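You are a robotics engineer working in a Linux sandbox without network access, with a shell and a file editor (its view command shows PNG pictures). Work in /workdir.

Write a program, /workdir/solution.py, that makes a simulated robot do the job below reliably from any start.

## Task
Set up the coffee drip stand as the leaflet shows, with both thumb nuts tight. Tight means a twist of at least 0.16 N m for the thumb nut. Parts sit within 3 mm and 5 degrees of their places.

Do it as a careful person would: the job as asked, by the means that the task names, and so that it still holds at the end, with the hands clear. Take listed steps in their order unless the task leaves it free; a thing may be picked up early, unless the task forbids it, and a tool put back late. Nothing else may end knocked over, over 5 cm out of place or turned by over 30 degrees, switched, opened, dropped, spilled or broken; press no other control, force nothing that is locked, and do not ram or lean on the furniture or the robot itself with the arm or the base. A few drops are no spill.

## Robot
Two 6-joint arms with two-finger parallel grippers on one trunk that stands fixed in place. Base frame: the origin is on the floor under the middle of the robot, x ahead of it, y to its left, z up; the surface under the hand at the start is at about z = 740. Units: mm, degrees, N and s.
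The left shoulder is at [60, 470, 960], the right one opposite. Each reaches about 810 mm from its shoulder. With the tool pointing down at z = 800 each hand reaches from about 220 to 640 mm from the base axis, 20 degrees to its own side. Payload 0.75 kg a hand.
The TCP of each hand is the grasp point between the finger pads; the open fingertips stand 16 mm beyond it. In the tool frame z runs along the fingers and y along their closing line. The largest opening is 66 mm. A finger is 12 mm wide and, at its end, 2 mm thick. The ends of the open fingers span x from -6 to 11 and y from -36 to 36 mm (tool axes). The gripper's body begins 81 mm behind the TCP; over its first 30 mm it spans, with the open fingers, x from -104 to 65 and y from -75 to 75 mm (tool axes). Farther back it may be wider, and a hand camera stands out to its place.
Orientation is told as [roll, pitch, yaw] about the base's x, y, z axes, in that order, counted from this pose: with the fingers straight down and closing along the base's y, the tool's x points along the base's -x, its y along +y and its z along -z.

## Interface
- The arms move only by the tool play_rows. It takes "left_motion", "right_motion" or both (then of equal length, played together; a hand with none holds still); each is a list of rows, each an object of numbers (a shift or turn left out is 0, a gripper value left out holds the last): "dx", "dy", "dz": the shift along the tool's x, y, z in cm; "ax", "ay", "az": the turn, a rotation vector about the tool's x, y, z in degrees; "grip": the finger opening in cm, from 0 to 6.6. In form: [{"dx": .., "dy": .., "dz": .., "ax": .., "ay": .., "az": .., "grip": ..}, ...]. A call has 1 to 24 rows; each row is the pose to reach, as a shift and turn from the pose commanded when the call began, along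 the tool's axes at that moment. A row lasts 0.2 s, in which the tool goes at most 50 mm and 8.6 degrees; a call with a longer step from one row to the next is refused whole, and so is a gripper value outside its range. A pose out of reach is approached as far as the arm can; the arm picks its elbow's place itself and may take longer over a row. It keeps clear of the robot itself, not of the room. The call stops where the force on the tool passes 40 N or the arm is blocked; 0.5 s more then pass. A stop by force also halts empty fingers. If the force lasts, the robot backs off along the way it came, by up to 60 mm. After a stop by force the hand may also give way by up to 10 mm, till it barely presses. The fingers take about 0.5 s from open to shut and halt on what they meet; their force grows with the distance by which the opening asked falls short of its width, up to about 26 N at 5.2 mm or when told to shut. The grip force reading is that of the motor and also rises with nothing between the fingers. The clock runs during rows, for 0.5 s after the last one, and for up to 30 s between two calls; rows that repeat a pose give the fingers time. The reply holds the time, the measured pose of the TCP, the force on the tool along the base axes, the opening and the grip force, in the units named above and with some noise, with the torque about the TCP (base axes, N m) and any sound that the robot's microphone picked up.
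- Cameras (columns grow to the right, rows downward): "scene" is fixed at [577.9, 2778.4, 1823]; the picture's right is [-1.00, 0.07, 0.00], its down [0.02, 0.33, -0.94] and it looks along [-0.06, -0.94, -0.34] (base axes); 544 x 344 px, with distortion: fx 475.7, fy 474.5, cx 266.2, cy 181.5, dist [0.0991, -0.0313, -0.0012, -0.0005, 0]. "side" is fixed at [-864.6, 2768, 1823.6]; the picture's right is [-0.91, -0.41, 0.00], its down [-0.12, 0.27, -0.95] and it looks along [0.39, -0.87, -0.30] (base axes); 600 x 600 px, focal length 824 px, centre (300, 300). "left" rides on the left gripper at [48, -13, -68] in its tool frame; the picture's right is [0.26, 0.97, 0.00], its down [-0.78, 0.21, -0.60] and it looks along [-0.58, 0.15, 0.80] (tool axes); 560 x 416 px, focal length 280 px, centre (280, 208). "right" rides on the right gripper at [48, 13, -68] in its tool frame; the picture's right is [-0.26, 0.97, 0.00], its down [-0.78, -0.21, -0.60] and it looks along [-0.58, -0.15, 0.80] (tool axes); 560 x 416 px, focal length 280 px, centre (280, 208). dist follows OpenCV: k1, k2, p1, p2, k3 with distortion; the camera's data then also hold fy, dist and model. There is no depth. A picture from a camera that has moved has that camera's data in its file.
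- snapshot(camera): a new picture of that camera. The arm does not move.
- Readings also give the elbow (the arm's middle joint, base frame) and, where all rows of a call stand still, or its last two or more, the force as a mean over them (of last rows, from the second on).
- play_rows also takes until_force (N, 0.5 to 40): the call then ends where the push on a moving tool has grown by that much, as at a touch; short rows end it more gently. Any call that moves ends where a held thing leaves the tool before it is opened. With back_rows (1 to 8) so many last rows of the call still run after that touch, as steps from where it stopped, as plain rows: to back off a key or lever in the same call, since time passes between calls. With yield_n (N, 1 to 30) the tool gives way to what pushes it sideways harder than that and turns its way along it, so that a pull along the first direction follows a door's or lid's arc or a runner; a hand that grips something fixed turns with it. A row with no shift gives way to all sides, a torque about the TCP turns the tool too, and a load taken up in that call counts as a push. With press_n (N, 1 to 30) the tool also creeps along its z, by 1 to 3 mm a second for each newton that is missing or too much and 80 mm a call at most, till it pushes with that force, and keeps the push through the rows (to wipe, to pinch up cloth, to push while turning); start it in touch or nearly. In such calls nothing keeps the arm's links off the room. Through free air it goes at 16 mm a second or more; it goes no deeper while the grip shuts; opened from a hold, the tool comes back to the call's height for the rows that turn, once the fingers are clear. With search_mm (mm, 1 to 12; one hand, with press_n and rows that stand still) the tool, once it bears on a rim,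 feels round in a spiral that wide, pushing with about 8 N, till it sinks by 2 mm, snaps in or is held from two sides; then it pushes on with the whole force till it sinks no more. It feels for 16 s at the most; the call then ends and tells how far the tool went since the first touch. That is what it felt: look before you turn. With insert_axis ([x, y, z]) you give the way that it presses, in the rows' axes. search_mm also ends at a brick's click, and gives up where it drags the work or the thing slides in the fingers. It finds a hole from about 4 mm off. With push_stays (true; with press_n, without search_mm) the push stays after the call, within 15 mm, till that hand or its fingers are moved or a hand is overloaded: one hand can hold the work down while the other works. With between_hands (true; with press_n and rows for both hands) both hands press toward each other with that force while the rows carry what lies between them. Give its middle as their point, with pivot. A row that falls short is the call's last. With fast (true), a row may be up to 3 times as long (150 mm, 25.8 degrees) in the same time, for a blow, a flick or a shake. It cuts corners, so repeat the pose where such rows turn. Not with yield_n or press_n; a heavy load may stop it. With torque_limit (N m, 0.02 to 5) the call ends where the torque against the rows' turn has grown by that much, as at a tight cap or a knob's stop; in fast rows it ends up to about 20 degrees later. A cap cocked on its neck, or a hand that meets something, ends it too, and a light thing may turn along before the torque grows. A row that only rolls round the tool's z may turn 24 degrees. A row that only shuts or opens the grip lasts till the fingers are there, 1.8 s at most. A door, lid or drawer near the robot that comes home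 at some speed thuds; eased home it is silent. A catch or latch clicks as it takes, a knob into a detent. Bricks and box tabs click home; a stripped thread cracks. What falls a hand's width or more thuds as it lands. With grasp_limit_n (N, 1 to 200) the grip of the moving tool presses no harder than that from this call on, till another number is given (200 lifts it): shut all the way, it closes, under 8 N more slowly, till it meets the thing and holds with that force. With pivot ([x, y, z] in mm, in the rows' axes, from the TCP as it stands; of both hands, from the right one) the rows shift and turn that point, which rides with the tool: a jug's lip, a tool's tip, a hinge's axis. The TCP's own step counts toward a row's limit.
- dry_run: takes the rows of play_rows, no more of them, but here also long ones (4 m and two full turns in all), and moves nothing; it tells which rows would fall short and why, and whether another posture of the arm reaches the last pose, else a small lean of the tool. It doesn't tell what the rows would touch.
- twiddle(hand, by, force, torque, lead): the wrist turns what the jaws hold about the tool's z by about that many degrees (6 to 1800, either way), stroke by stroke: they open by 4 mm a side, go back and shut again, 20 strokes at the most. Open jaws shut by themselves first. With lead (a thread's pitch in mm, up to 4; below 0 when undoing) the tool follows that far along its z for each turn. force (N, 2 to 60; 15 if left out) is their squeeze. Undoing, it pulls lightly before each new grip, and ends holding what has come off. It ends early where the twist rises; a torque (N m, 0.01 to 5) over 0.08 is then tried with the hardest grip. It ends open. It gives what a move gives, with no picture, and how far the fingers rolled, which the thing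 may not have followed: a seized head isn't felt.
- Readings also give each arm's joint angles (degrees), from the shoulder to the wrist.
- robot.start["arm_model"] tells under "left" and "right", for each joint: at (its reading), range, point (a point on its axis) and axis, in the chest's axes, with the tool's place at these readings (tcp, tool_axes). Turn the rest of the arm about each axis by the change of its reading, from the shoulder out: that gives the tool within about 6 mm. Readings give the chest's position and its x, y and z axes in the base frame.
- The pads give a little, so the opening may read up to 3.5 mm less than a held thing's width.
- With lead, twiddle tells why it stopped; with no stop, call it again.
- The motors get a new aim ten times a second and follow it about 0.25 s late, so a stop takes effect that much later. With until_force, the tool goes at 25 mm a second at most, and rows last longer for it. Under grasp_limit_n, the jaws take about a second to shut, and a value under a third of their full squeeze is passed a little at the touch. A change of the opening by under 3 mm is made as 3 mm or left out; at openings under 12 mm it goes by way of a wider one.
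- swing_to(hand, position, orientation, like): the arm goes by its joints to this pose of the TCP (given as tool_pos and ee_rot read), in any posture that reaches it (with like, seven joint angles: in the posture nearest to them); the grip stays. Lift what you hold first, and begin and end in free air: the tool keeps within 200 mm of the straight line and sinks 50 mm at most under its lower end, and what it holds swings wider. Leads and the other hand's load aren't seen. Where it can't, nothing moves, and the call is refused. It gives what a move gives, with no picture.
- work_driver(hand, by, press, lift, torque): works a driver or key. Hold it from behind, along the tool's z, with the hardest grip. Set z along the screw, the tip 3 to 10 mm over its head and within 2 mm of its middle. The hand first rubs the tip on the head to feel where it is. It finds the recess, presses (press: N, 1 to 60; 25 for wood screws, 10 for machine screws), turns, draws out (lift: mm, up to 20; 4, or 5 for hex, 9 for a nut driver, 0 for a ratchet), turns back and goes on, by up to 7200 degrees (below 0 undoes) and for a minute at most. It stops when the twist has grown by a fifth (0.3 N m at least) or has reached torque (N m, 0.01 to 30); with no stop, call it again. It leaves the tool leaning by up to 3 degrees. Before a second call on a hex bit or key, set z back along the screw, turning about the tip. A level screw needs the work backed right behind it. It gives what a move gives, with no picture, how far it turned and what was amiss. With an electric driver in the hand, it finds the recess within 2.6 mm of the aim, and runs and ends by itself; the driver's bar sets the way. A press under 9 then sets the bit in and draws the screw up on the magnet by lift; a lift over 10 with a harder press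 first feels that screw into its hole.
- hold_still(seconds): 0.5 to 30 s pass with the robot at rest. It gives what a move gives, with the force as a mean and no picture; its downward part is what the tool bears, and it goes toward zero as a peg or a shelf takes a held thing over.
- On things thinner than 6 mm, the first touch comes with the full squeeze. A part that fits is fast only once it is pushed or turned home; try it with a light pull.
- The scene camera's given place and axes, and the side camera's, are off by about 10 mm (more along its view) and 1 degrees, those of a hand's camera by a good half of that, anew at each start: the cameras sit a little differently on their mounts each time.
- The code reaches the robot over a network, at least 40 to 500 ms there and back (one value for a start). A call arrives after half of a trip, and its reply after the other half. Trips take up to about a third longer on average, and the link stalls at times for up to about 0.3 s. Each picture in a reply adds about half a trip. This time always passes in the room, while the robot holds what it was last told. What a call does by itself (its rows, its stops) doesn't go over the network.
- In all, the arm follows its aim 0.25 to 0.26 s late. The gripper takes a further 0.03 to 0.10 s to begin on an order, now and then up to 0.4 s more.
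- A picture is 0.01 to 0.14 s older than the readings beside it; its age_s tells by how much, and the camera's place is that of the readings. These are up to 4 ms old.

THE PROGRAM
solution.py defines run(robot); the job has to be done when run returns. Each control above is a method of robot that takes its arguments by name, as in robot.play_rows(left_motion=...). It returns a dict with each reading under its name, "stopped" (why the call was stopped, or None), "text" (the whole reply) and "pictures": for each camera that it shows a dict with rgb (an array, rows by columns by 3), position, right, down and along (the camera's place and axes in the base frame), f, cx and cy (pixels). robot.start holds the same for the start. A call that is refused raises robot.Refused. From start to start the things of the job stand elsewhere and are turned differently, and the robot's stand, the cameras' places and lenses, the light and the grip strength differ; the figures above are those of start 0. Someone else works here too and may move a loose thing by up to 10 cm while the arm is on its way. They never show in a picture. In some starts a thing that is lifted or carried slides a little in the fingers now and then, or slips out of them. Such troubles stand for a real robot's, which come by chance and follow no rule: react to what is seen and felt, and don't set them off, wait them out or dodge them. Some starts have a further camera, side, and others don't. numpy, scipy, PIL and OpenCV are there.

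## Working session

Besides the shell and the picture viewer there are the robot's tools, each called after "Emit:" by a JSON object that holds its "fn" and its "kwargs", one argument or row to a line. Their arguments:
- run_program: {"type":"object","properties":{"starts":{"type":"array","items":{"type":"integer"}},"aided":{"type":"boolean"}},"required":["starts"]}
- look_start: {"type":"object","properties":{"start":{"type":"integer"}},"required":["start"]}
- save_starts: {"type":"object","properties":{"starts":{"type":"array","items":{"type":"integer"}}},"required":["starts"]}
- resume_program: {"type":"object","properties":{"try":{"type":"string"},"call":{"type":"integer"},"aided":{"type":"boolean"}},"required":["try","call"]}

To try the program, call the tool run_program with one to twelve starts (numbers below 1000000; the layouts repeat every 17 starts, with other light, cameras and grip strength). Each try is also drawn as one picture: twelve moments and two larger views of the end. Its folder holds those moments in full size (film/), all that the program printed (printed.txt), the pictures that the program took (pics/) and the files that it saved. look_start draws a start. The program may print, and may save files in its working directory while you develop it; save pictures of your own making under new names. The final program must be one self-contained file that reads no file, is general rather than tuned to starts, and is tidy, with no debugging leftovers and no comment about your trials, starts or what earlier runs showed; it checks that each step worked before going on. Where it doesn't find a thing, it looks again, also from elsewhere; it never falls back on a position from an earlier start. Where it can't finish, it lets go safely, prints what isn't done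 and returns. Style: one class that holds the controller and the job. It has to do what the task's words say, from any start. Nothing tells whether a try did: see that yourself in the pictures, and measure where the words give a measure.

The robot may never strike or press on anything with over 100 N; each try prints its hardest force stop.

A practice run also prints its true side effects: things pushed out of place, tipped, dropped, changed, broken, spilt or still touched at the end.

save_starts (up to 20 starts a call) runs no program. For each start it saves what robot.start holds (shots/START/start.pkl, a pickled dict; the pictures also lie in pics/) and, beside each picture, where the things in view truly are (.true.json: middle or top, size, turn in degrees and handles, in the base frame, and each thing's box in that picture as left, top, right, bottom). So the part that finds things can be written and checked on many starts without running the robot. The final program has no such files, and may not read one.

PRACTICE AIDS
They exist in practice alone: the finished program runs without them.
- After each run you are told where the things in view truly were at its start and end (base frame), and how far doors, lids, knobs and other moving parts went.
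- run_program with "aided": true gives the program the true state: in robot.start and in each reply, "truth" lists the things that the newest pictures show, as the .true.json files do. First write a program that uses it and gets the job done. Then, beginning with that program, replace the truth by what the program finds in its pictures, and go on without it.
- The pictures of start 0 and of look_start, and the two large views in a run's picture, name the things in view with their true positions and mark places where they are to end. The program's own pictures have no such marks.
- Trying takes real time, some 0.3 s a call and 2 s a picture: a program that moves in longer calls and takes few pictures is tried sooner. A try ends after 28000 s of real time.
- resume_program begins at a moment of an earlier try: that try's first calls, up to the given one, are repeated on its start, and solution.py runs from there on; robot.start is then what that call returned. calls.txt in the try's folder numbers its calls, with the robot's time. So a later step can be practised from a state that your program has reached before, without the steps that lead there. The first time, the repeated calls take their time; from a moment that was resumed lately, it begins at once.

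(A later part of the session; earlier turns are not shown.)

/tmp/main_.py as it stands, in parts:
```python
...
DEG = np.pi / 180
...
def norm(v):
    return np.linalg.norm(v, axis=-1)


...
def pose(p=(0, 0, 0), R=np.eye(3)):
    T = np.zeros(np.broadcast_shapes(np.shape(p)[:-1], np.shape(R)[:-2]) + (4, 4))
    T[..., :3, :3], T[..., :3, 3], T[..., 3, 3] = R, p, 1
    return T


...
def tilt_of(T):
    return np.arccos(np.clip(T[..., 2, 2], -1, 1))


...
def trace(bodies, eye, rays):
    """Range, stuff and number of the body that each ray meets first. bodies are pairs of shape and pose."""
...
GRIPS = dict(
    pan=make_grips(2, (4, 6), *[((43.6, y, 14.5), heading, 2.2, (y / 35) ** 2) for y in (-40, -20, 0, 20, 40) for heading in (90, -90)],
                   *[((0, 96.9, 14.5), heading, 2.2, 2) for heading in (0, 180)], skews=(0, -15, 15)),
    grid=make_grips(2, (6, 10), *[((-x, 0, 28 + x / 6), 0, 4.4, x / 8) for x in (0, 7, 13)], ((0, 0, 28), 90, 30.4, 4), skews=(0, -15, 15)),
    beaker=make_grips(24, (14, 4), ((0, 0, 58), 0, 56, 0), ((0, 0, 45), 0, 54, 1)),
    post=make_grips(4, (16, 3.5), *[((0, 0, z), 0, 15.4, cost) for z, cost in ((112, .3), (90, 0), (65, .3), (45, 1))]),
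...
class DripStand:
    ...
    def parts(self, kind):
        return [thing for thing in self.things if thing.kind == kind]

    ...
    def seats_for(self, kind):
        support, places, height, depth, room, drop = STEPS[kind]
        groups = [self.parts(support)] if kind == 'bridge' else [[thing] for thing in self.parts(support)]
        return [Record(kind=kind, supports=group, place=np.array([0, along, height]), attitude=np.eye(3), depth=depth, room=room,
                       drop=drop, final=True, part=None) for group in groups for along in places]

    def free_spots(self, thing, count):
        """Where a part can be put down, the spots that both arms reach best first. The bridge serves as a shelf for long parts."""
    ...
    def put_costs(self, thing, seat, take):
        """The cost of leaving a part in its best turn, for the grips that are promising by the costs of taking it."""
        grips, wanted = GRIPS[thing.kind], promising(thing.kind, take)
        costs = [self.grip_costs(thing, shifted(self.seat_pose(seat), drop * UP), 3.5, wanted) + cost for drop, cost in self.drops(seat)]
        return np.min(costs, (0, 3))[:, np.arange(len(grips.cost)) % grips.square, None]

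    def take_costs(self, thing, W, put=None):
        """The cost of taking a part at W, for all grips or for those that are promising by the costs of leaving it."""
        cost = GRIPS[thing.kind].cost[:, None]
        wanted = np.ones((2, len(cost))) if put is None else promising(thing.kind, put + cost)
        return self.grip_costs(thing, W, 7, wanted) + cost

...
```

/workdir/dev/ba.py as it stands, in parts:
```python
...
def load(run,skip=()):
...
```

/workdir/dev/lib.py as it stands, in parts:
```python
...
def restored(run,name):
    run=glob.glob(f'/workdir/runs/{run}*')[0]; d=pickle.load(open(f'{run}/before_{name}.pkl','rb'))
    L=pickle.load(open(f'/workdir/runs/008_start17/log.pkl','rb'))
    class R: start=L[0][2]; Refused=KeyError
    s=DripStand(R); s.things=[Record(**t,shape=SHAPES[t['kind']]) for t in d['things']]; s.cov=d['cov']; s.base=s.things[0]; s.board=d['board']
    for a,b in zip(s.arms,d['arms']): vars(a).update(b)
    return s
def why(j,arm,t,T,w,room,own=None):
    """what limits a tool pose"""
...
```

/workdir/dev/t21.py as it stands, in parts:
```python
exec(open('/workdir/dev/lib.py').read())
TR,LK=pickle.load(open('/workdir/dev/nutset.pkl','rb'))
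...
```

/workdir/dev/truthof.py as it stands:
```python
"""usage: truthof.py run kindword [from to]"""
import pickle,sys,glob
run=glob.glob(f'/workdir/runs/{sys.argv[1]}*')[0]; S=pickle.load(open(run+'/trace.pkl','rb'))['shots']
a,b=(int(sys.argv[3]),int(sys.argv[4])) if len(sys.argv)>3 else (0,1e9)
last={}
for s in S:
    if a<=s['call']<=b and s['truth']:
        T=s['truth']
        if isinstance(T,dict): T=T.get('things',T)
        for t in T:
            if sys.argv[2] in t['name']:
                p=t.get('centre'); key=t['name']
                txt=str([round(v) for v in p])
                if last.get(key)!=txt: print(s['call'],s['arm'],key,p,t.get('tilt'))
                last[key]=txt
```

View /workdir/v/a.png

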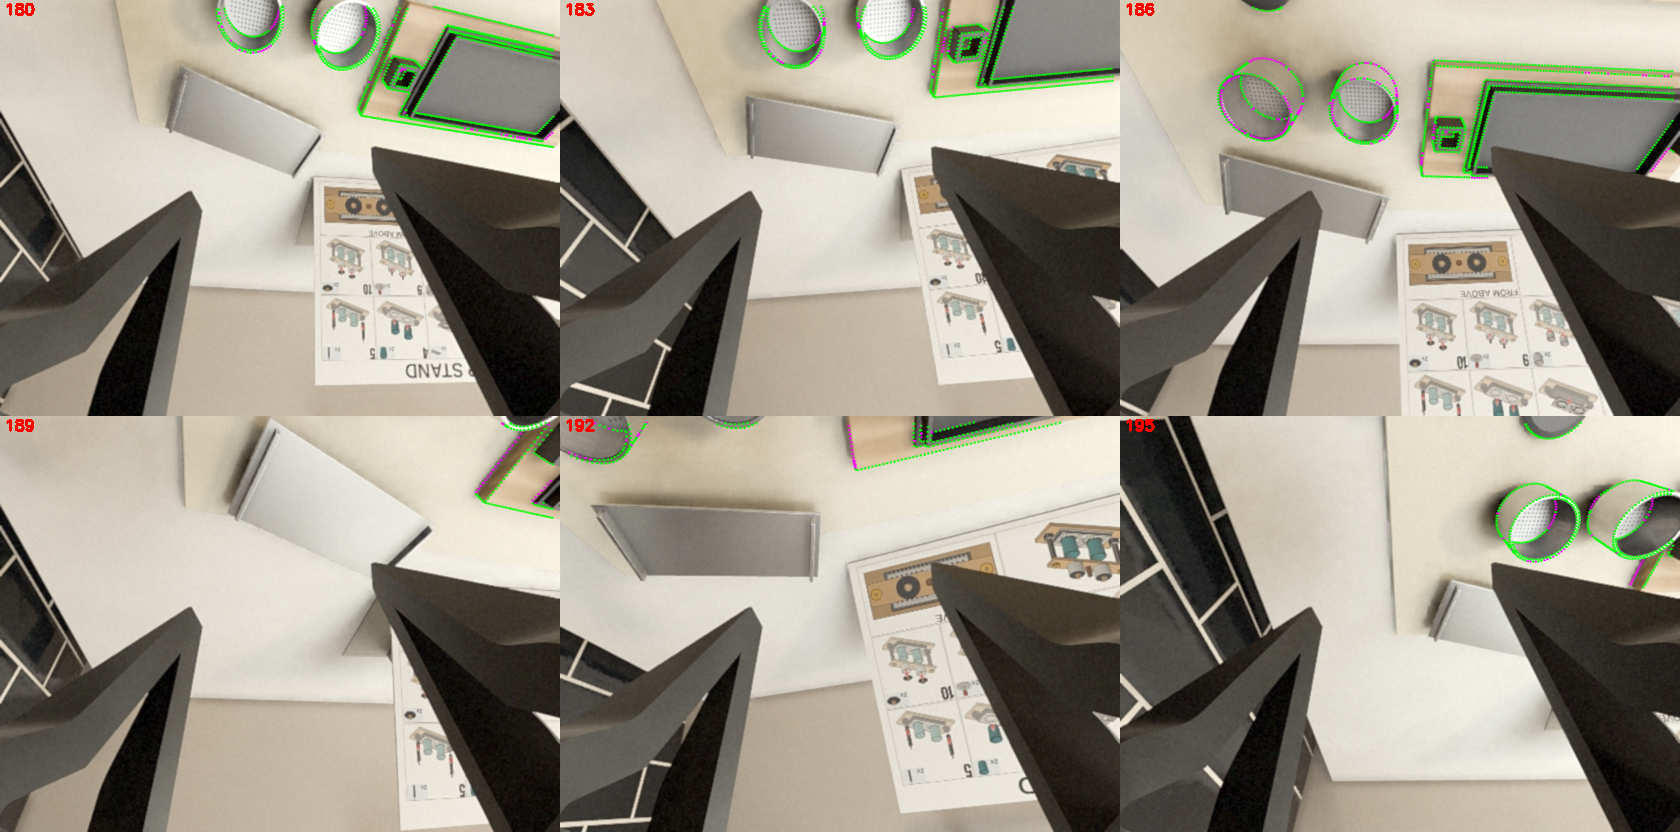

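```bash
cd /workdir && awk '$1>=160 && $1<=235' runs/025_start138/log.txt | cut -c1-200; echo ......; awk '$1>=735 && $1<=765' runs/025_start138/log.txt | cut -c1-200
```

```text
 161   380   look l base:0.62 *pan:0.37 | hand pan [ 2.9 -0.5 -1.2 -0.9 -5.4  1.9] | off [ 0.4  1.  20. ] tilt 3.0 sd 1.70
 161   380   vantage 1.70->0.48 cpu 0.9 [486.7  55.9 912.1]
 164   386   look l base:0.70 *pan:0.56 | hand pan [ 6.5 -0.2  1.2 -1.6 -4.5  1.8] | off [ 0.5  5.4 20. ] tilt 2.1 sd 0.55
 165   389   settle 1 [-0.1  0.3 -0.8]
 166   391   rub 0 [ 1.7  0.8  7.5  0.3 -0.6 -0.1] F [5.4, 2.8, 1.2] | off [1.9 0.8 5.5] tilt 0.7 sd 0.55
 168   398   rub 1.5 [ 2.7  0.9  5.9  0.4 -0.6  0. ] F [3.5, 3.0, 0.8] | off [2.9 1.  3.9] tilt 0.7 sd 0.60
 170   406   rub 3.0 [ 2.1  0.2  5.6  0.2 -0.5  0.1] F [-4.7, -3.4, 0.5] | off [2.3 0.3 3.5] tilt 0.5 sd 0.77
 172   413   rub 4.5 [ 3.2  1.   4.6  0.6 -0.6  0.1] F [-2.6, -1.9, 1.2] | off [3.5 1.2 2.7] tilt 0.9 sd 1.06
 174   417   settle 1 [-0.2 -1.4 -3.9]
 176   418   look r base:0.93 *pan:0.49 | hand pan [ 5.9 -0.5  0.8 -1.1 -8.3  0.9] | off [-0.3 -2.2 16.5] tilt 4.0 sd 2.02
 176   418   vantage 2.02->0.44 cpu 1.0 [492.4  61.2 883.9]
 179   423   look l base:0.65 *pan:0.39 | hand pan [ 5.9 -0.5  0.8 -1.2 -8.3  0.9] | off [ 0.1 -1.6 17.7] tilt 3.9 sd 1.69
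 179   423   vantage 1.69->0.44 cpu 1.0 [494.4  62.6 883.1]
 182   428   look l base:0.60 *pan:0.37 | hand pan [ 5.9 -0.5  0.8 -1.2 -8.3  0.9] | off [ 0.4 -1.6 18.4] tilt 3.8 sd 1.68
 184   433   settle 2 [0.2 0.4 0.1]
 185   435   rub 0 [ 0.5  1.2  5.5  0.3 -0.3  0.2] F [3.7, 1.7, -0.1] | off [0.6 1.4 3.3] tilt 0.4 sd 1.68
 187   442   rub 1.5 [ 2.1  1.8  6.1  0.4 -0.7  0.2] F [6.6, 4.1, -0.3] | off [2.4 2.  4.2] tilt 0.8 sd 1.70
 189   450   rub 3.0 [ 2.4  2.3  6.8  0.6 -0.7  0.4] F [5.3, 3.7, 0.4] | off [2.6 2.8 4.9] tilt 0.9 sd 1.77
 191   457   rub 4.5 [-0.5  2.2  4.9  0.2 -0.1 -0.1] F [-5.7, -3.2, 0.2] | off [-0.4  2.2  2.6] tilt 0.2 sd 1.91
 192   459   end off [ 2.1  1.6 22.2] tilt 0.5
 192   459 SETBACK RuntimeError('the pan does not go in')
 193   460   grip 66 -> 65.5 f0.1 moved [-0.1  0.1 -0.1]
 194   462 PUT pan right [418.3 -37.4 767.6] STAGED
 196   463   look r base:0.94 brid:0.68 *pan:0.63 | hand pan [  4.7  -0.3   0.8  -1.1 -11.7   0.5] | off [143.8  -2.   35.1] tilt 3.4 sd 2.16
 199   474   settle 1 [-1.3  0.4 -0.5]
 201   476   look r *pan:0.54 | hand pan [  4.9  -0.4   0.8  -0.9 -11.7   0.5] | off [-1.6  0.4 15.3] tilt 0.3 sd 2.27
 202   478   settle 1 [-0.1 -0.6 -0.8]
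 203   480   rub 0 [ 0.8  1.2  3.2  0.4 -0.3  0.1] F [0.4, 1.4, -1.2] | off [0.9 1.5 1.1] tilt 0.5 sd 2.28
 204   481   grip 13 -> 13.3 f0.0 moved [ 0.1 -0.1  0.1]
 205   483   end off [0.9 1.4 0. ] tilt 0.0
 205   483   plan cpu 0.6
 205   483 TAKE pan right  cost 0.9 at [419.2 -36.1 767.6] tilt 0 grip [-43.6  20.5  14.7] rel 22 lean 23 heading 90
 209   494   look r base:0.61 ?pan:0.65 
 210   497   settle 1 [-0.1 -0.5  1.1]
 212   499   look r base:0.59 ?pan:0.67 
 213   502   settle 1 [0.1 0.4 0.9]
 214   503   grip 0 -> 2.3 f33.1 moved [ 0.2 -0.3  0. ]
 215   505 PUT pan right [560.2 -38.4 765.8] 
 217   506   look r base:0.53 *pan:0.45 | hand pan [ 0.1 -0.7 -0.7  0.8  0.3 -0. ] | off [-140.    -1.5   14.2] tilt 1.4 sd 1.69
 219   512   settle 1 [ 0.9 -0.8  2.1]
 221   514   look r base:0.78 *pan:0.44 | hand pan [ 0.1 -0.7 -0.7  0.8  0.1 -0. ] | off [ 2.2 -0.2 22.3] tilt 0.6 sd 1.61
 221   514   vantage 1.61->0.48 cpu 1.0 [556.8  94.3 876.6]
 224   522   look l base:0.76 *pan:0.58 | hand pan [ 2.  -0.3 -2.1  0.2  0.   0.1] | off [ 1.9 -2.  23.2] tilt 0.8 sd 0.52
 224   522   vantage 0.52->0.36 cpu 1.0 [405.5  59.6 940.6]
 228   534   look l base:0.70 *pan:0.52 | hand pan [ 2.  -0.3 -2.2  0.1  0.   0.2] | off [ 1.9 -1.7 23.8] tilt 0.8 sd 0.36
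 232   541   settle 4 [-0.4  0.3  0.7]
 233   543   rub 0 [ 0.8  0.6  2.1  0.1 -0.3 -0. ] F [-0.7, -0.8, -0.6] | off [ 0.9  0.6 -0.2] tilt 0.3 sd 0.36
......
 735  1586   rub 4.5 [ 1.9 -1.1  8.9 -0.6 -1.  -0. ] F [1.0, -0.3, 4.5] | off [ 2.3 -1.3  6.4] tilt 1.2 sd 1.33
 736  1588   settle 0 [ 1.6 -0.1 -3.8]
 738  1589   look l base:0.12 post:0.49 *nut:0.82 | hand nut [ 0.   0.5 -0.6 -0.9  0.9  0.1] | off [ 1.8  0.1 18.1] tilt 1.4 sd 1.33
 738  1589   vantage 1.33->0.87 cpu 0.4 [ 419.9   59.6 1008.8]
 741  1597   FOLLOWED nut 0.35 [-4.4  2.5 -0.4 10.6 18.2 -0.3]
 741  1597   look r post:0.51 *nut:0.78 | hand nut [ 4.8  0.7 -2.1 -1.3 21.4  0.3] | off [-1.9  2.  20.3] tilt 21.6 sd 1.18
 741  1597   vantage 1.18->1.04 cpu 0.4 [ 397.8   68.8 1009.7]
 745  1605   settle 4 [ 0.2 -0.8 -0.8]
 746  1608   rub 0 [ 2.4 -1.6 10.1 -0.8 -1.  -0.3] F [4.8, -4.3, 4.4] | off [ 2.7 -1.9  7.7] tilt 1.3 sd 1.22
 748  1615   rub 1.5 [ 1.8 -0.7 10.2 -0.6 -0.7  0. ] F [0.8, -0.7, 4.0] | off [ 2.  -0.9  7.8] tilt 1.0 sd 1.25
 750  1622   rub 3.0 [ 2.3 -0.9 10.4 -0.6 -1.   0.2] F [5.3, -3.8, 4.1] | off [ 2.6 -1.1  8. ] tilt 1.2 sd 1.35
 752  1630   rub 4.5 [ 2.9 -1.6 10.  -0.8 -1.1 -0.2] F [2.0, -1.4, 4.7] | off [ 3.2 -1.8  7.6] tilt 1.3 sd 1.55
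 757  1646   settle 1 [ 0.8 -0.5  0.5]
 759  1647   FOLLOWED nut 0.35 [ -0.   -5.6   1.9 -21.2   0.3   0.4]
 759  1647   look l base:0.78 post:0.31 *nut:0.82 | hand nut [-0.3  0.6  0.2 -1.3  0.6  0. ] | off [ 1.5 -6.7 21.7] tilt 20.8 sd 1.40
 759  1647   vantage 1.40->0.71 cpu 0.5 [ 530.3   15.5 1000.2]
 762  1655   look r post:0.57 *nut:0.47 | hand nut [-0.8  0.4  0.7 -0.5 -1.1 -0.1] | off [ 0.9 -7.1 21.6] tilt 22.5 sd 0.78
 762  1655   vantage 0.78->0.63 cpu 0.5 [ 524.5   22.5 1022.9]
 763  1658   end off [ 1.3 -7.1 21.5] tilt 22.5
 763  1658 SETBACK RuntimeError('the nut does not go in')
 764  1659 PUT nut left [394.4 -26.  748. ] STAGED
```

```bash
cd /workdir && awk '$1>=168 && $1<=200' runs/025_start193/log.txt | cut -c1-200; echo ......; awk '$1>=500 && $1<=530' runs/025_start137/log.txt | cut -c1-200; echo .....;  awk '$1>=362 && $1<=385' runs/025_start126/log.txt | cut -c1-200; grep -E 'STROKE.*True|SETB' runs/025_start147/log.txt
```

```text
 168   310   rub 0 [ 0.2 -0.2 -0.5  0.1  0.  -0.2] F [7.2, 8.1, -2.8] | off [ 0.1 -0.2  5.1] tilt 0.1 sd 0.42
 169   311   rub 0 [ 0.7 -0.   2.4  0.1 -0.4 -0. ] F [7.0, 8.6, 1.9] | off [ 1.   0.1 -0. ] tilt 0.4 sd 0.43
 171   314   settle 2 [ 0.  -0.4  0.1]
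 172   315   grip 14 -> 13.4 f0.0 moved [0.6 0.1 3.2]
 175   318   look r base:0.69 pan:0.94 ?grid:0.76 
 177   320   look l base:0.71 pan:0.87 ?grid:0.77 
 177   320   end off [-0.1 -0.4  0.3] tilt 0.0
 177   320 STATE beaker
 177   320 cpu 43 wall 478
 177   320   plan cpu 19.6
 177   320   FORGET beaker [439.2 397.7 747.7] misfits 0
 177   320 SETBACK RuntimeError('no grip takes the beaker to its place')
 178   340   grip 66 -> 66.1 f0.1 moved [-0.1 -0.4  2.3]
 179   341   grip 23 -> 23.5 f0.1 moved [ 0.1 -0.1  0.2]
 183   351   look l  
 183   351   EXAMINE beaker [442.2 399.  782.2] tilt 6
 186   356   look l base:0.51 
 189   359   look l  
 192   363   look l  
 192   363   adopt beaker 0.68 [439.6 395.6 747.4] tilt 1
 192   363   SOUGHT beaker missing 1->0 cpu 3
 192   363   plan cpu 20.6
 192   363   FORGET beaker [439.6 395.6 747.4] misfits 0
 192   363 SETBACK RuntimeError('no grip takes the beaker to its place')
 193   387   grip 66 -> 66.1 f0.1 moved [-0.1  0.2  0.4]
 194   387   grip 66 -> 66.1 f0.1 moved [0. 0. 0.]
 197   392   look l base:0.64 
 197   392   EXAMINE beaker [443.4 396.5 782.2] tilt 6
 200   396   look l base:0.48 
......
 500   863   rub 0 [-0.4  0.  -5.3  0.1  0.4 -0. ] F [-2.1, 0.7, -3.3] | off [-0.5  0.1 10.6] tilt 0.4 sd 0.59
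 501   864   rub 0 [ 0.6  0.2 -2.5 -0.  -0.2  0.2] F [1.3, -1.0, -2.2] | off [0.8 0.2 0.1] tilt 0.2 sd 0.60
 502   865   grip 66 -> 65.9 f0.1 moved [-0.1 -0.2  0.4]
 505   868   look l *nut:0.15 ?brid:0.67 
 507   870   look r post:0.64 *nut:0.00 ?brid:0.87 
 507   870   end off [0.7 0.2 0.1] tilt 0.1
 507   870 STATE nut
 507   870 cpu 106 wall 1232
 507   870   plan cpu 1.1
 507   870   FORGET nut [563.3  86.1 930.9] misfits 0
 507   870 SETBACK RuntimeError('no grip takes the nut to its place')
 508   872   grip 66 -> 65.9 f0.0 moved [-0.1 -0.1 -0. ]
 509   873   grip 66 -> 65.9 f0.1 moved [-0.  -0.   0.1]
 513   882   look l base:0.75 
 516   885   look l base:0.81 
 519   889   look l base:0.68 
 522   893   look l base:0.71 
 522   893   EXAMINE nut [463.1  -1.8 755.4] tilt 2
 526   904   look r base:0.58 
 529   908   look r base:0.59 
.....
 363   624   look l base:0.80 ?brid:0.71 post:0.62 
 363   624   end off [ 0.3 -0.4  0.3] tilt 0.2
 363   624 STATE nut
 363   624 cpu 73 wall 925
 363   624   plan cpu 1.1
 363   624 TAKE nut right  cost 2.1 at [323.2 184.4 747.6] tilt 1 grip [ 0.8 -0.  12.9] rel 38 lean 38 heading 59
 368   636   look r base:0.64 ?nut:0.06 
 368   636   FORGET nut [323.2 184.4 747.6] misfits 1
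 368   636 SETBACK RuntimeError('the nut is not where it was')
 369   637   grip 66 -> 65.8 f0.0 moved [ 0.1 -0.  -0. ]
 370   638   grip 52 -> 52.0 f0.2 moved [-0.3  0.1 -0.2]
 375   648   look l base:0.70 
 375   648   EXAMINE nut [402.1 130.9 756.1] tilt 6
 378   654   look l base:0.42 
 381   660   look l base:0.55 
 384   665   look l base:0.57 
 384   665   adopt nut 0.76 [402.6 130.7 748. ] tilt 0
 384   665   SOUGHT nut missing 1->0 cpu 3
 384   665   plan cpu 1.2
 384   665 TAKE nut right  cost 1.1 at [402.6 130.7 748. ] tilt 0 grip [-0.5  0.5 10.9] rel 38 lean 37 heading 45
  92   207 SETBACK RuntimeError('the fingers are held up at the pan')
 542  1170   STROKE 29.0 (True,) [ 0.  -0.4  0. ]
 548  1178   STROKE 4.0 (True,) [ 0.  -0.4  0. ]
 557  1191   STROKE 7.0 (True,) [ 0.  -0.4  0. ]
 712  1539   STROKE 25.0 (True,) [ 0.3 -0.2  0.1]
 719  1549   STROKE 2.0 (True,) [ 0.3 -0.2  0.1]
 726  1559   STROKE 1.0 (True,) [ 0.3 -0.2  0.1]
```

```bash
cd /workdir && awk '$1>=690 && $1<=735' runs/025_start138/log.txt | cut -c1-200; python3 dev/truthof.py 025_start138 nut 690 765 | cut -c1-100;  python3 dev/truthof.py 025_start138 post 690 765 | cut -c1-100 | tail -4
```

```text
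 691  1491   look r base:0.54 *nut:0.60 | hand nut [-0.7  0.2 -0.1  0.  -1.2 -0.3] | off [-138.   325.6 -148.5] tilt 1.3 sd 1.16
 694  1502   settle 1 [0.3 0.6 0.6]
 696  1503   look r *nut:0.60 post:0.43 | hand nut [-0.5  0.1 -0.   0.2 -0.9 -0.4] | off [-0.1  0.7 22.4] tilt 0.4 sd 1.09
 696  1503   vantage 1.09->1.08 cpu 0.1 [ 541.5   16.4 1044.3]
 700  1510   settle 4 [-0.3  0.1 -0.4]
 701  1512   rub 0 [ 1.  -0.2  2.4 -0.3 -0.4 -0. ] F [3.7, 3.4, 1.6] | off [ 1.1 -0.3 -0.1] tilt 0.5 sd 1.09
 702  1514   grip 34 -> 34.3 f0.1 moved [-0.5  0.4 -0.7]
 705  1517   look r ?nut:0.82 
 707  1519   look l base:0.48 
 707  1519   end off [ 0.1  0.1 -0.1] tilt 0.0
 707  1519   plan cpu 0.3
 707  1519 TAKE nut left  cost 0.6 at [362.7 161.4 740.8] tilt 8 grip [ 0.   0.7 10.7] rel 22 lean 30 heading 1
 711  1532   look l ?nut:0.81 
 712  1535   settle 1 [-0.1 -0.3  0.6]
 714  1536   look l base:0.17 ?nut:0.85 
 715  1539   settle 1 [-0.5  0.4  0.1]
 716  1540   grip 0 -> 26.9 f33.0 moved [ 0.1 -0.1  0. ]
 717  1542 PUT nut left [560.5  90.7 914.1] 
 719  1543   look l *nut:0.87 | hand nut [-0.3  0.4 -0.2 -0.7 -1.3  0.1] | off [-198.9   73.3 -161.2] tilt 8.7 sd 1.08
 722  1553   settle 1 [ 1.5  1.1 -5.3]
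 724  1555   look l base:0.21 post:0.39 *nut:0.83 | hand nut [-0.3  0.5 -0.1 -0.9 -1.5  0.1] | off [ 0.5  3.1 17.1] tilt 0.5 sd 0.93
 724  1555   vantage 0.93->0.92 cpu 0.4 [ 540.   -26.7 1019.9]
 728  1562   settle 4 [-0.1  0.  -1.1]
 729  1564   rub 0 [ 1.8 -1.1  9.6 -0.6 -1.  -0. ] F [4.3, -3.3, 3.3] | off [ 2.2 -1.3  7.2] tilt 1.2 sd 0.93
 731  1571   rub 1.5 [ 2.6 -1.3  9.3 -0.4 -1.2 -0.2] F [3.7, -3.1, 5.7] | off [ 3.  -1.5  6.9] tilt 1.3 sd 0.97
 733  1579   rub 3.0 [ 1.3 -1.4  9.  -0.6 -0.9 -0.1] F [5.9, -5.1, 5.1] | off [ 1.6 -1.6  6.6] tilt 1.1 sd 1.09
 735  1586   rub 4.5 [ 1.9 -1.1  8.9 -0.6 -1.  -0. ] F [1.0, -0.3, 4.5] | off [ 2.3 -1.3  6.4] tilt 1.2 sd 1.33
691 right thumb nut [420.0, 159.0, 773.0] 0
691 right thumb nut [360.0, 163.0, 749.0] 10
696 right thumb nut [560.0, -164.0, 944.0] 1
696 right thumb nut [360.0, 163.0, 749.0] 10
705 right thumb nut [560.0, -165.0, 922.0] 0
705 right thumb nut [360.0, 163.0, 749.0] 10
707 left thumb nut [560.0, -165.0, 922.0] 0
707 left thumb nut [360.0, 163.0, 749.0] 10
711 left thumb nut [560.0, -165.0, 922.0] 0
711 left thumb nut [360.0, 163.0, 749.0] 10
714 left thumb nut [560.0, -165.0, 922.0] 0
714 left thumb nut [360.0, 163.0, 749.0] 10
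719 left thumb nut [560.0, -165.0, 922.0] 0
719 left thumb nut [359.0, 166.0, 761.0] 11
724 left thumb nut [560.0, -165.0, 922.0] 0
724 left thumb nut [560.0, 96.0, 938.0] 2
738 left thumb nut [560.0, -165.0, 922.0] 0
738 left thumb nut [562.0, 93.0, 939.0] 1
741 right thumb nut [560.0, -165.0, 922.0] 0
741 right thumb nut [562.0, 92.0, 941.0] 1
759 left thumb nut [560.0, -165.0, 922.0] 0
759 left thumb nut [560.0, 91.0, 943.0] 21
762 right thumb nut [560.0, -165.0, 922.0] 0
762 right thumb nut [560.0, 91.0, 943.0] 21
759 left stand post [559.0, 95.0, 843.0] 1
759 left stand post [560.0, -165.0, 843.0] 0
762 right stand post [559.0, 95.0, 843.0] 1
762 right stand post [560.0, -165.0, 843.0] 0
```

```bash
cd /workdir && awk '$1>=197 && $1<=300' runs/025_start193/log.txt | grep -E 'TAKE|PUT|SETB|plan|adopt' | cut -c1-200; cat > dev/t22.py <<'E'
exec(open('/workdir/dev/lib.py').read())
j=restored(sys.argv[1],'beaker'); seats=j.seats_for('beaker')
print([a.errors[:6]/DEG for a in j.arms])
for t in j.things: print(t.kind,t.pose[:3,3])
for t in j.parts('beaker'):
    take=j.take_costs(t,t.pose); print(t.pose[:3,3],take.min((1,2)),[ (take+j.put_costs(t,s,np.zeros_like(take))).min() for s in seats])
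    G=GRIPS['beaker']
    for a,g,s in list(zip(*np.unravel_index(np.argsort(take,None)[:6],take.shape))):
        T=t.pose@G.spins[s]@G.pose[g]; print('  ',a,round(take[a,g,s],1),round(180-tilt_of(T)/DEG),why(j,j.arms[a],t,T,G.width[g],7))
    sp=j.free_spots(t,150); print(len(sp),np.round([(take+j.put_costs(t,s,take)).min() for s in sp[:30]]))
print([s.place for s in seats],[j.put_costs(t,s,np.zeros_like(take)).min((1,2)) for s in seats])
E
python3 dev/t22.py 025_start193
```

```text
 206   405   adopt beaker 0.67 [439.3 395.7 747.6] tilt 1
 206   405   plan cpu 5.1
 206   405 TAKE beaker left  cost 7.7 at [439.3 395.7 747.6] tilt 1 grip [ 0.5  0.1 50. ] rel 0 lean 1 heading -75
 217   429 PUT beaker left [451.2 159.3 748. ] STAGED
 226   443   plan cpu 0.8
 226   443 TAKE beaker right  cost 3.6 at [450.1 159.3 748. ] tilt 0 grip [-6.4  1.7 53.5] rel 52 lean 53 heading 66
 238   465 PUT beaker right [610.4 -84.9 784.3] 
 263   506   plan cpu 0.4
 263   506 TAKE beaker left  cost 1.1 at [571.5 197.8 747.8] tilt 0 grip [ 5.3  0.  52. ] rel 38 lean 37 heading -90
 276   528 PUT beaker left [608.6  19.8 784.3] 
[array([ 0.25,  0.45, -0.28, -1.62,  1.78,  0.82]), array([ 0.71,  0.07,  0.08, -1.4 ,  0.02,  2.38])]
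base [608.16 -32.45 747.99]
bridge [465.99 -33.22 755.5 ]
pan [608.87 -32.24 765.89]
grid [608.72 -32.67 770.16]
lid [ 489.62 -323.07  747.7 ]
lid [452.6  262.26 747.89]
beaker [439.23 397.71 747.66]
beaker [571.52 197.85 747.8 ]
post [591.53 368.06 747.97]
post [526.58 367.95 748.02]
holder [591.57 368.06 748.01]
holder [526.4  367.83 748.09]
brush [ 469.93 -408.63  747.93]
stand [ 470.   -408.58  747.99]
disc [ 450.   -233.24  748.  ]
cup [ 579.06 -242.73  748.14]
cup [ 579.34 -330.96  747.99]
nut [497.91 154.31 747.76]
disc [ 463.8  -472.54  744.4 ]
nut [417.74 149.78 748.03]
[439.23 397.71 747.66] [ 0. inf] [np.float64(inf), np.float64(1.4827322753464425)]
   0 0.0 1 post#57:18.2 q=[ 11  22 111   0  44 -49] 
   0 0.0 1 base#62:25.0 q=[ 10  22 111   0  44  41] 
   0 0.0 1 post#43:13.0 q=[ 11  22 111   0  44 -64] 
   0 0.0 8 post#42:15.4 q=[ 14  20 114  -9  39  66] 
   0 0.0 8 base#62:25.0 q=[ 13  19 116  -7  37  50] 
   0 0.0 7 base#62:25.0 q=[  7  20 115   9  38 -58] 
150 [ 0.  0.  0.  0.  0.  0.  0.  0.  0. inf  0. inf inf  0.  0.  0.  0. inf inf  0.  0.  0.  0. inf  0.  0. inf  0. inf inf]
[571.52 197.85 747.8 ] [0.04  inf] [np.float64(inf), np.float64(1.16480474487195)]
   0 0.0 7 base#62:25.0 q=[25 55 48  8 72 97] 
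   0 0.0 7 base#62:25.0 q=[ 25  53  52   8  69 -67] 
   0 0.0 8 base#62:25.0 q=[ 26  51  57   5  63 -35] 
   0 0.0 7 base#62:25.0 q=[ 25  52  54   7  65 -51] 
   0 0.0 8 base#62:25.0 q=[29 51 57 -2 63 30] 
   0 0.0 8 base#62:25.0 q=[28 50 58  0 61 13] 
150 [ 0.  0.  0.  0.  0.  0.  0.  0.  0.  0.  0.  0.  0.  0.  0.  0.  0.  0.  0.  0. inf  0.  0. inf  0. inf  0. inf  0.  0.]
[array([  0. , -52.1,  14.2]), array([ 0. , 52.1, 14.2])] [array([inf,  0.]), array([0.  , 0.19])]
```

```bash
cd /workdir && cat > dev/follows.py <<'E'
import glob,pickle,re,sys,numpy as np
N={'pan':'drip pan','grid':'drip grid','bridge':'stand bridge','brush':'coffee brush','beaker':'coffee beaker','cup':'filter cup','disc':'press disc','lid':'filter lid','post':'stand post','nut':'thumb nut'}
for run in sorted(glob.glob('runs/02[1345]_start*')):
    L=open(run+'/log.txt').read().split('\n'); S=None; holder=None; lastq=None
    for i,l in enumerate(L):
        if ' PUT ' in l: holder=l.split()[4][0]
        m=re.search(r'look (\w).*\*\w+:([\d.]+)',l)
        if m and m.group(1)==holder: lastq=m.group(2)
        if 'FOLLOWED' in l and '*' in L[i+1]:
            c=int(l.split()[0]); kind=l.split()[3]; eye=L[i+1].split()[3]
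            if S is None: S={s['call']:s for s in pickle.load(open(run+'/trace.pkl','rb'))['shots']}
            if c not in S: continue
            ts=[t for t in S[c]['things'] if t[0]==kind]; t=max(ts,key=lambda t:(t[2] or 0)+(t[1][2,3]>765))
            tr=[u for u in S[c]['truth'] or [] if u['name']==N[kind]]
            tilt=re.search(r'tilt ([\d.]+)',L[i+1]); q=re.search(r'\*\w+:([\d.]+)',L[i+1])
            u=min(tr,key=lambda u:np.linalg.norm(u['centre']-t[1][:3,3])) if tr else dict(tilt=None)
            print(run[5:],c,'own ' if eye==holder else 'HELP',kind,'own q',lastq,l.split(None,4)[4],'->',q and q.group(1),'tilt',tilt and tilt.group(1),'true',u['tilt'])
E
python3 dev/follows.py | sort -k3,4 | cut -c1-150 > /tmp/f.txt; grep -c own /tmp/f.txt; grep HELP /tmp/f.txt; grep ' own  ' /tmp/f.txt | awk '{d=$(NF-2)-$NF; if (d>4||d<-4) print}'
```

```text
91
021_start89 232 HELP beaker own q 0.64 0.30 [-0.3  0.1  2.   1.8  0.2  0.1] -> 0.67 tilt 2.0 true 3
024_start135 255 HELP beaker own q 0.56 0.46 [-2.1 -1.2  1.3 -1.5  2.4  0.3] -> 0.66 tilt 3.0 true 2
024_start142 277 HELP beaker own q 0.57 0.41 [ 1.4  0.6  1.4  0.5 -1.3  0.3] -> 0.70 tilt 1.1 true 1
025_start131 205 HELP beaker own q 0.72 0.45 [ 1.2 -1.9  0.9 -1.6 -1.   0. ] -> 0.70 tilt 1.3 true 1
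025_start136 221 HELP beaker own q 0.55 0.38 [-1.7  1.1  0.2 -0.1  0.5 -0.1] -> 0.45 tilt 1.6 true 0
025_start152 1096 HELP brush own q 0.62 0.11 [-8.  -2.8  2.  -1.9  5.4 -0.3] -> 0.74 tilt 1.0 true 0
021_start89 817 HELP cup own q 0.49 0.32 [-0.4  0.2  3.4 -1.   1.5  0.1] -> 0.47 tilt 4.6 true 2
023_start102 851 HELP cup own q 0.25 0.23 [ -1.   -0.8 -19.    0.2  -0.    0. ] -> 0.75 tilt 1.3 true 1
023_start114 775 HELP cup own q 0.57 0.42 [ 0.9 -1.4  0.4 -3.8 -2.1  0.1] -> 0.63 tilt 4.1 true 0
023_start104 875 HELP disc own q 0.40 0.40 [-0.5 -0.5 -0.3  1.5 -1.6 -0. ] -> 0.60 tilt 1.7 true 2
024_start142 203 HELP grid own q 0.73 0.39 [-4.6 -0.   0.   0.1  0.3 -0.2] -> 0.63 tilt 0.8 true 0
021_start93 353 HELP nut own q 0.37 0.22 [ 1.  -3.3 -1.1 -8.4 -2.5 -0. ] -> 0.65 tilt 8.7 true 1
021_start93 357 HELP nut own q 0.37 0.19 [-0.5  1.6  2.2  2.9  0.8  0. ] -> 0.75 tilt 5.1 true 1
023_start106 635 HELP nut own q 0.51 0.44 [-4.   6.8  1.7 21.6 12.8 -0.3] -> 0.43 tilt 26.6 true 1
023_start111 489 HELP nut own q 0.83 0.30 [ 1.  -0.3 -0.6  2.7 10.8 -0.1] -> 0.41 tilt 11.1 true 1
025_start138 741 HELP nut own q 0.82 0.35 [-4.4  2.5 -0.4 10.6 18.2 -0.3] -> 0.78 tilt 21.6 true 1
023_start107 82 HELP pan own q 0.60 0.58 [-0.1 -4.3 -0.2  0.2  0.1 -0.1] -> 0.83 tilt 0.6 true 0
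025_start136 117 HELP pan own q 0.52 0.49 [ 0.   3.4 -0.  -0.7  0.1 -0.3] -> 0.76 tilt 1.3 true 1
025_start193 120 HELP pan own q 0.48 0.39 [ 1.1 -0.7 -0.7  0.7 -1.  -1.4] -> 0.61 tilt 0.9 true 1
021_start101 295 HELP post own q 0.63 0.36 [ 5.7 -0.1 -0.1 -0.  -3.3 -0.1] -> 0.91 tilt 3.5 true 3
021_start85 322 HELP post own q 0.57 0.35 [ 0.1  4.2 -5.5  3.2 -0.   0. ] -> 0.77 tilt 2.1 true 2
021_start85 359 HELP post own q 0.43 0.46 [ 4.5  0.   0.1  0.  -3.  -0. ] -> 0.89 tilt 3.5 true 4
021_start87 332 HELP post own q 0.59 0.02 [ 0.2 13.6 -4.8  1.1 -0.  -0. ] -> 0.85 tilt 0.2 true 0
021_start87 373 HELP post own q 0.50 0.22 [ 6.4  0.   1.6  0.  -4.1 -0.1] -> 0.91 tilt 4.2 true 5
021_start95 307 HELP post own q 0.61 0.43 [ 3.3  0.1  2.   0.1 -2.  -0. ] -> 0.93 tilt 2.6 true 3
021_start97 392 HELP post own q 0.49 0.42 [ 0.3 -5.2  1.3 -3.5 -0.2 -0. ] -> 0.94 tilt 3.8 true 4
023_start108 398 HELP post own q 0.78 0.62 [ 0.1  0.2  1.4 -0.1 -0.1 -0.1] -> 0.90 tilt 0.4 true 0
023_start118 310 HELP post own q 0.52 0.37 [ 4.8  0.2  0.7  0.1 -3.4 -0. ] -> 0.95 tilt 3.6 true 4
024_start119 270 HELP post own q 0.54 0.55 [ 3.6  0.3  2.9  0.2 -2.2 -0. ] -> 0.91 tilt 2.7 true 3
024_start122 263 HELP post own q 0.60 0.60 [ 3.7  0.1  0.   0.1 -2.1 -0. ] -> 0.88 tilt 2.5 true 2
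024_start132 312 HELP post own q 0.64 0.37 [ 3.8  0.4  1.2  0.3 -2.3  0. ] -> 0.93 tilt 3.2 true 3
024_start140 332 HELP post own q 0.71 0.58 [ 1.3  0.3  1.2  0.2 -0.2  0. ] -> 0.95 tilt 0.9 true 1
025_start138 625 HELP post own q 0.78 0.10 [ 7.1  0.1  0.9  0.1 -4.   0.1] -> 0.89 tilt 4.5 true 4
025_start157 305 HELP post own q 0.44 0.56 [-0.4  0.  -1.9  0.4  0.2 -0.2] -> 0.97 tilt 0.4 true 0
025_start137 249 own  beaker own q 0.54 0.40 [ 2.9 -3.5  0.6 -4.1 -3.3 -2.5] -> 0.02 tilt None true 5
```

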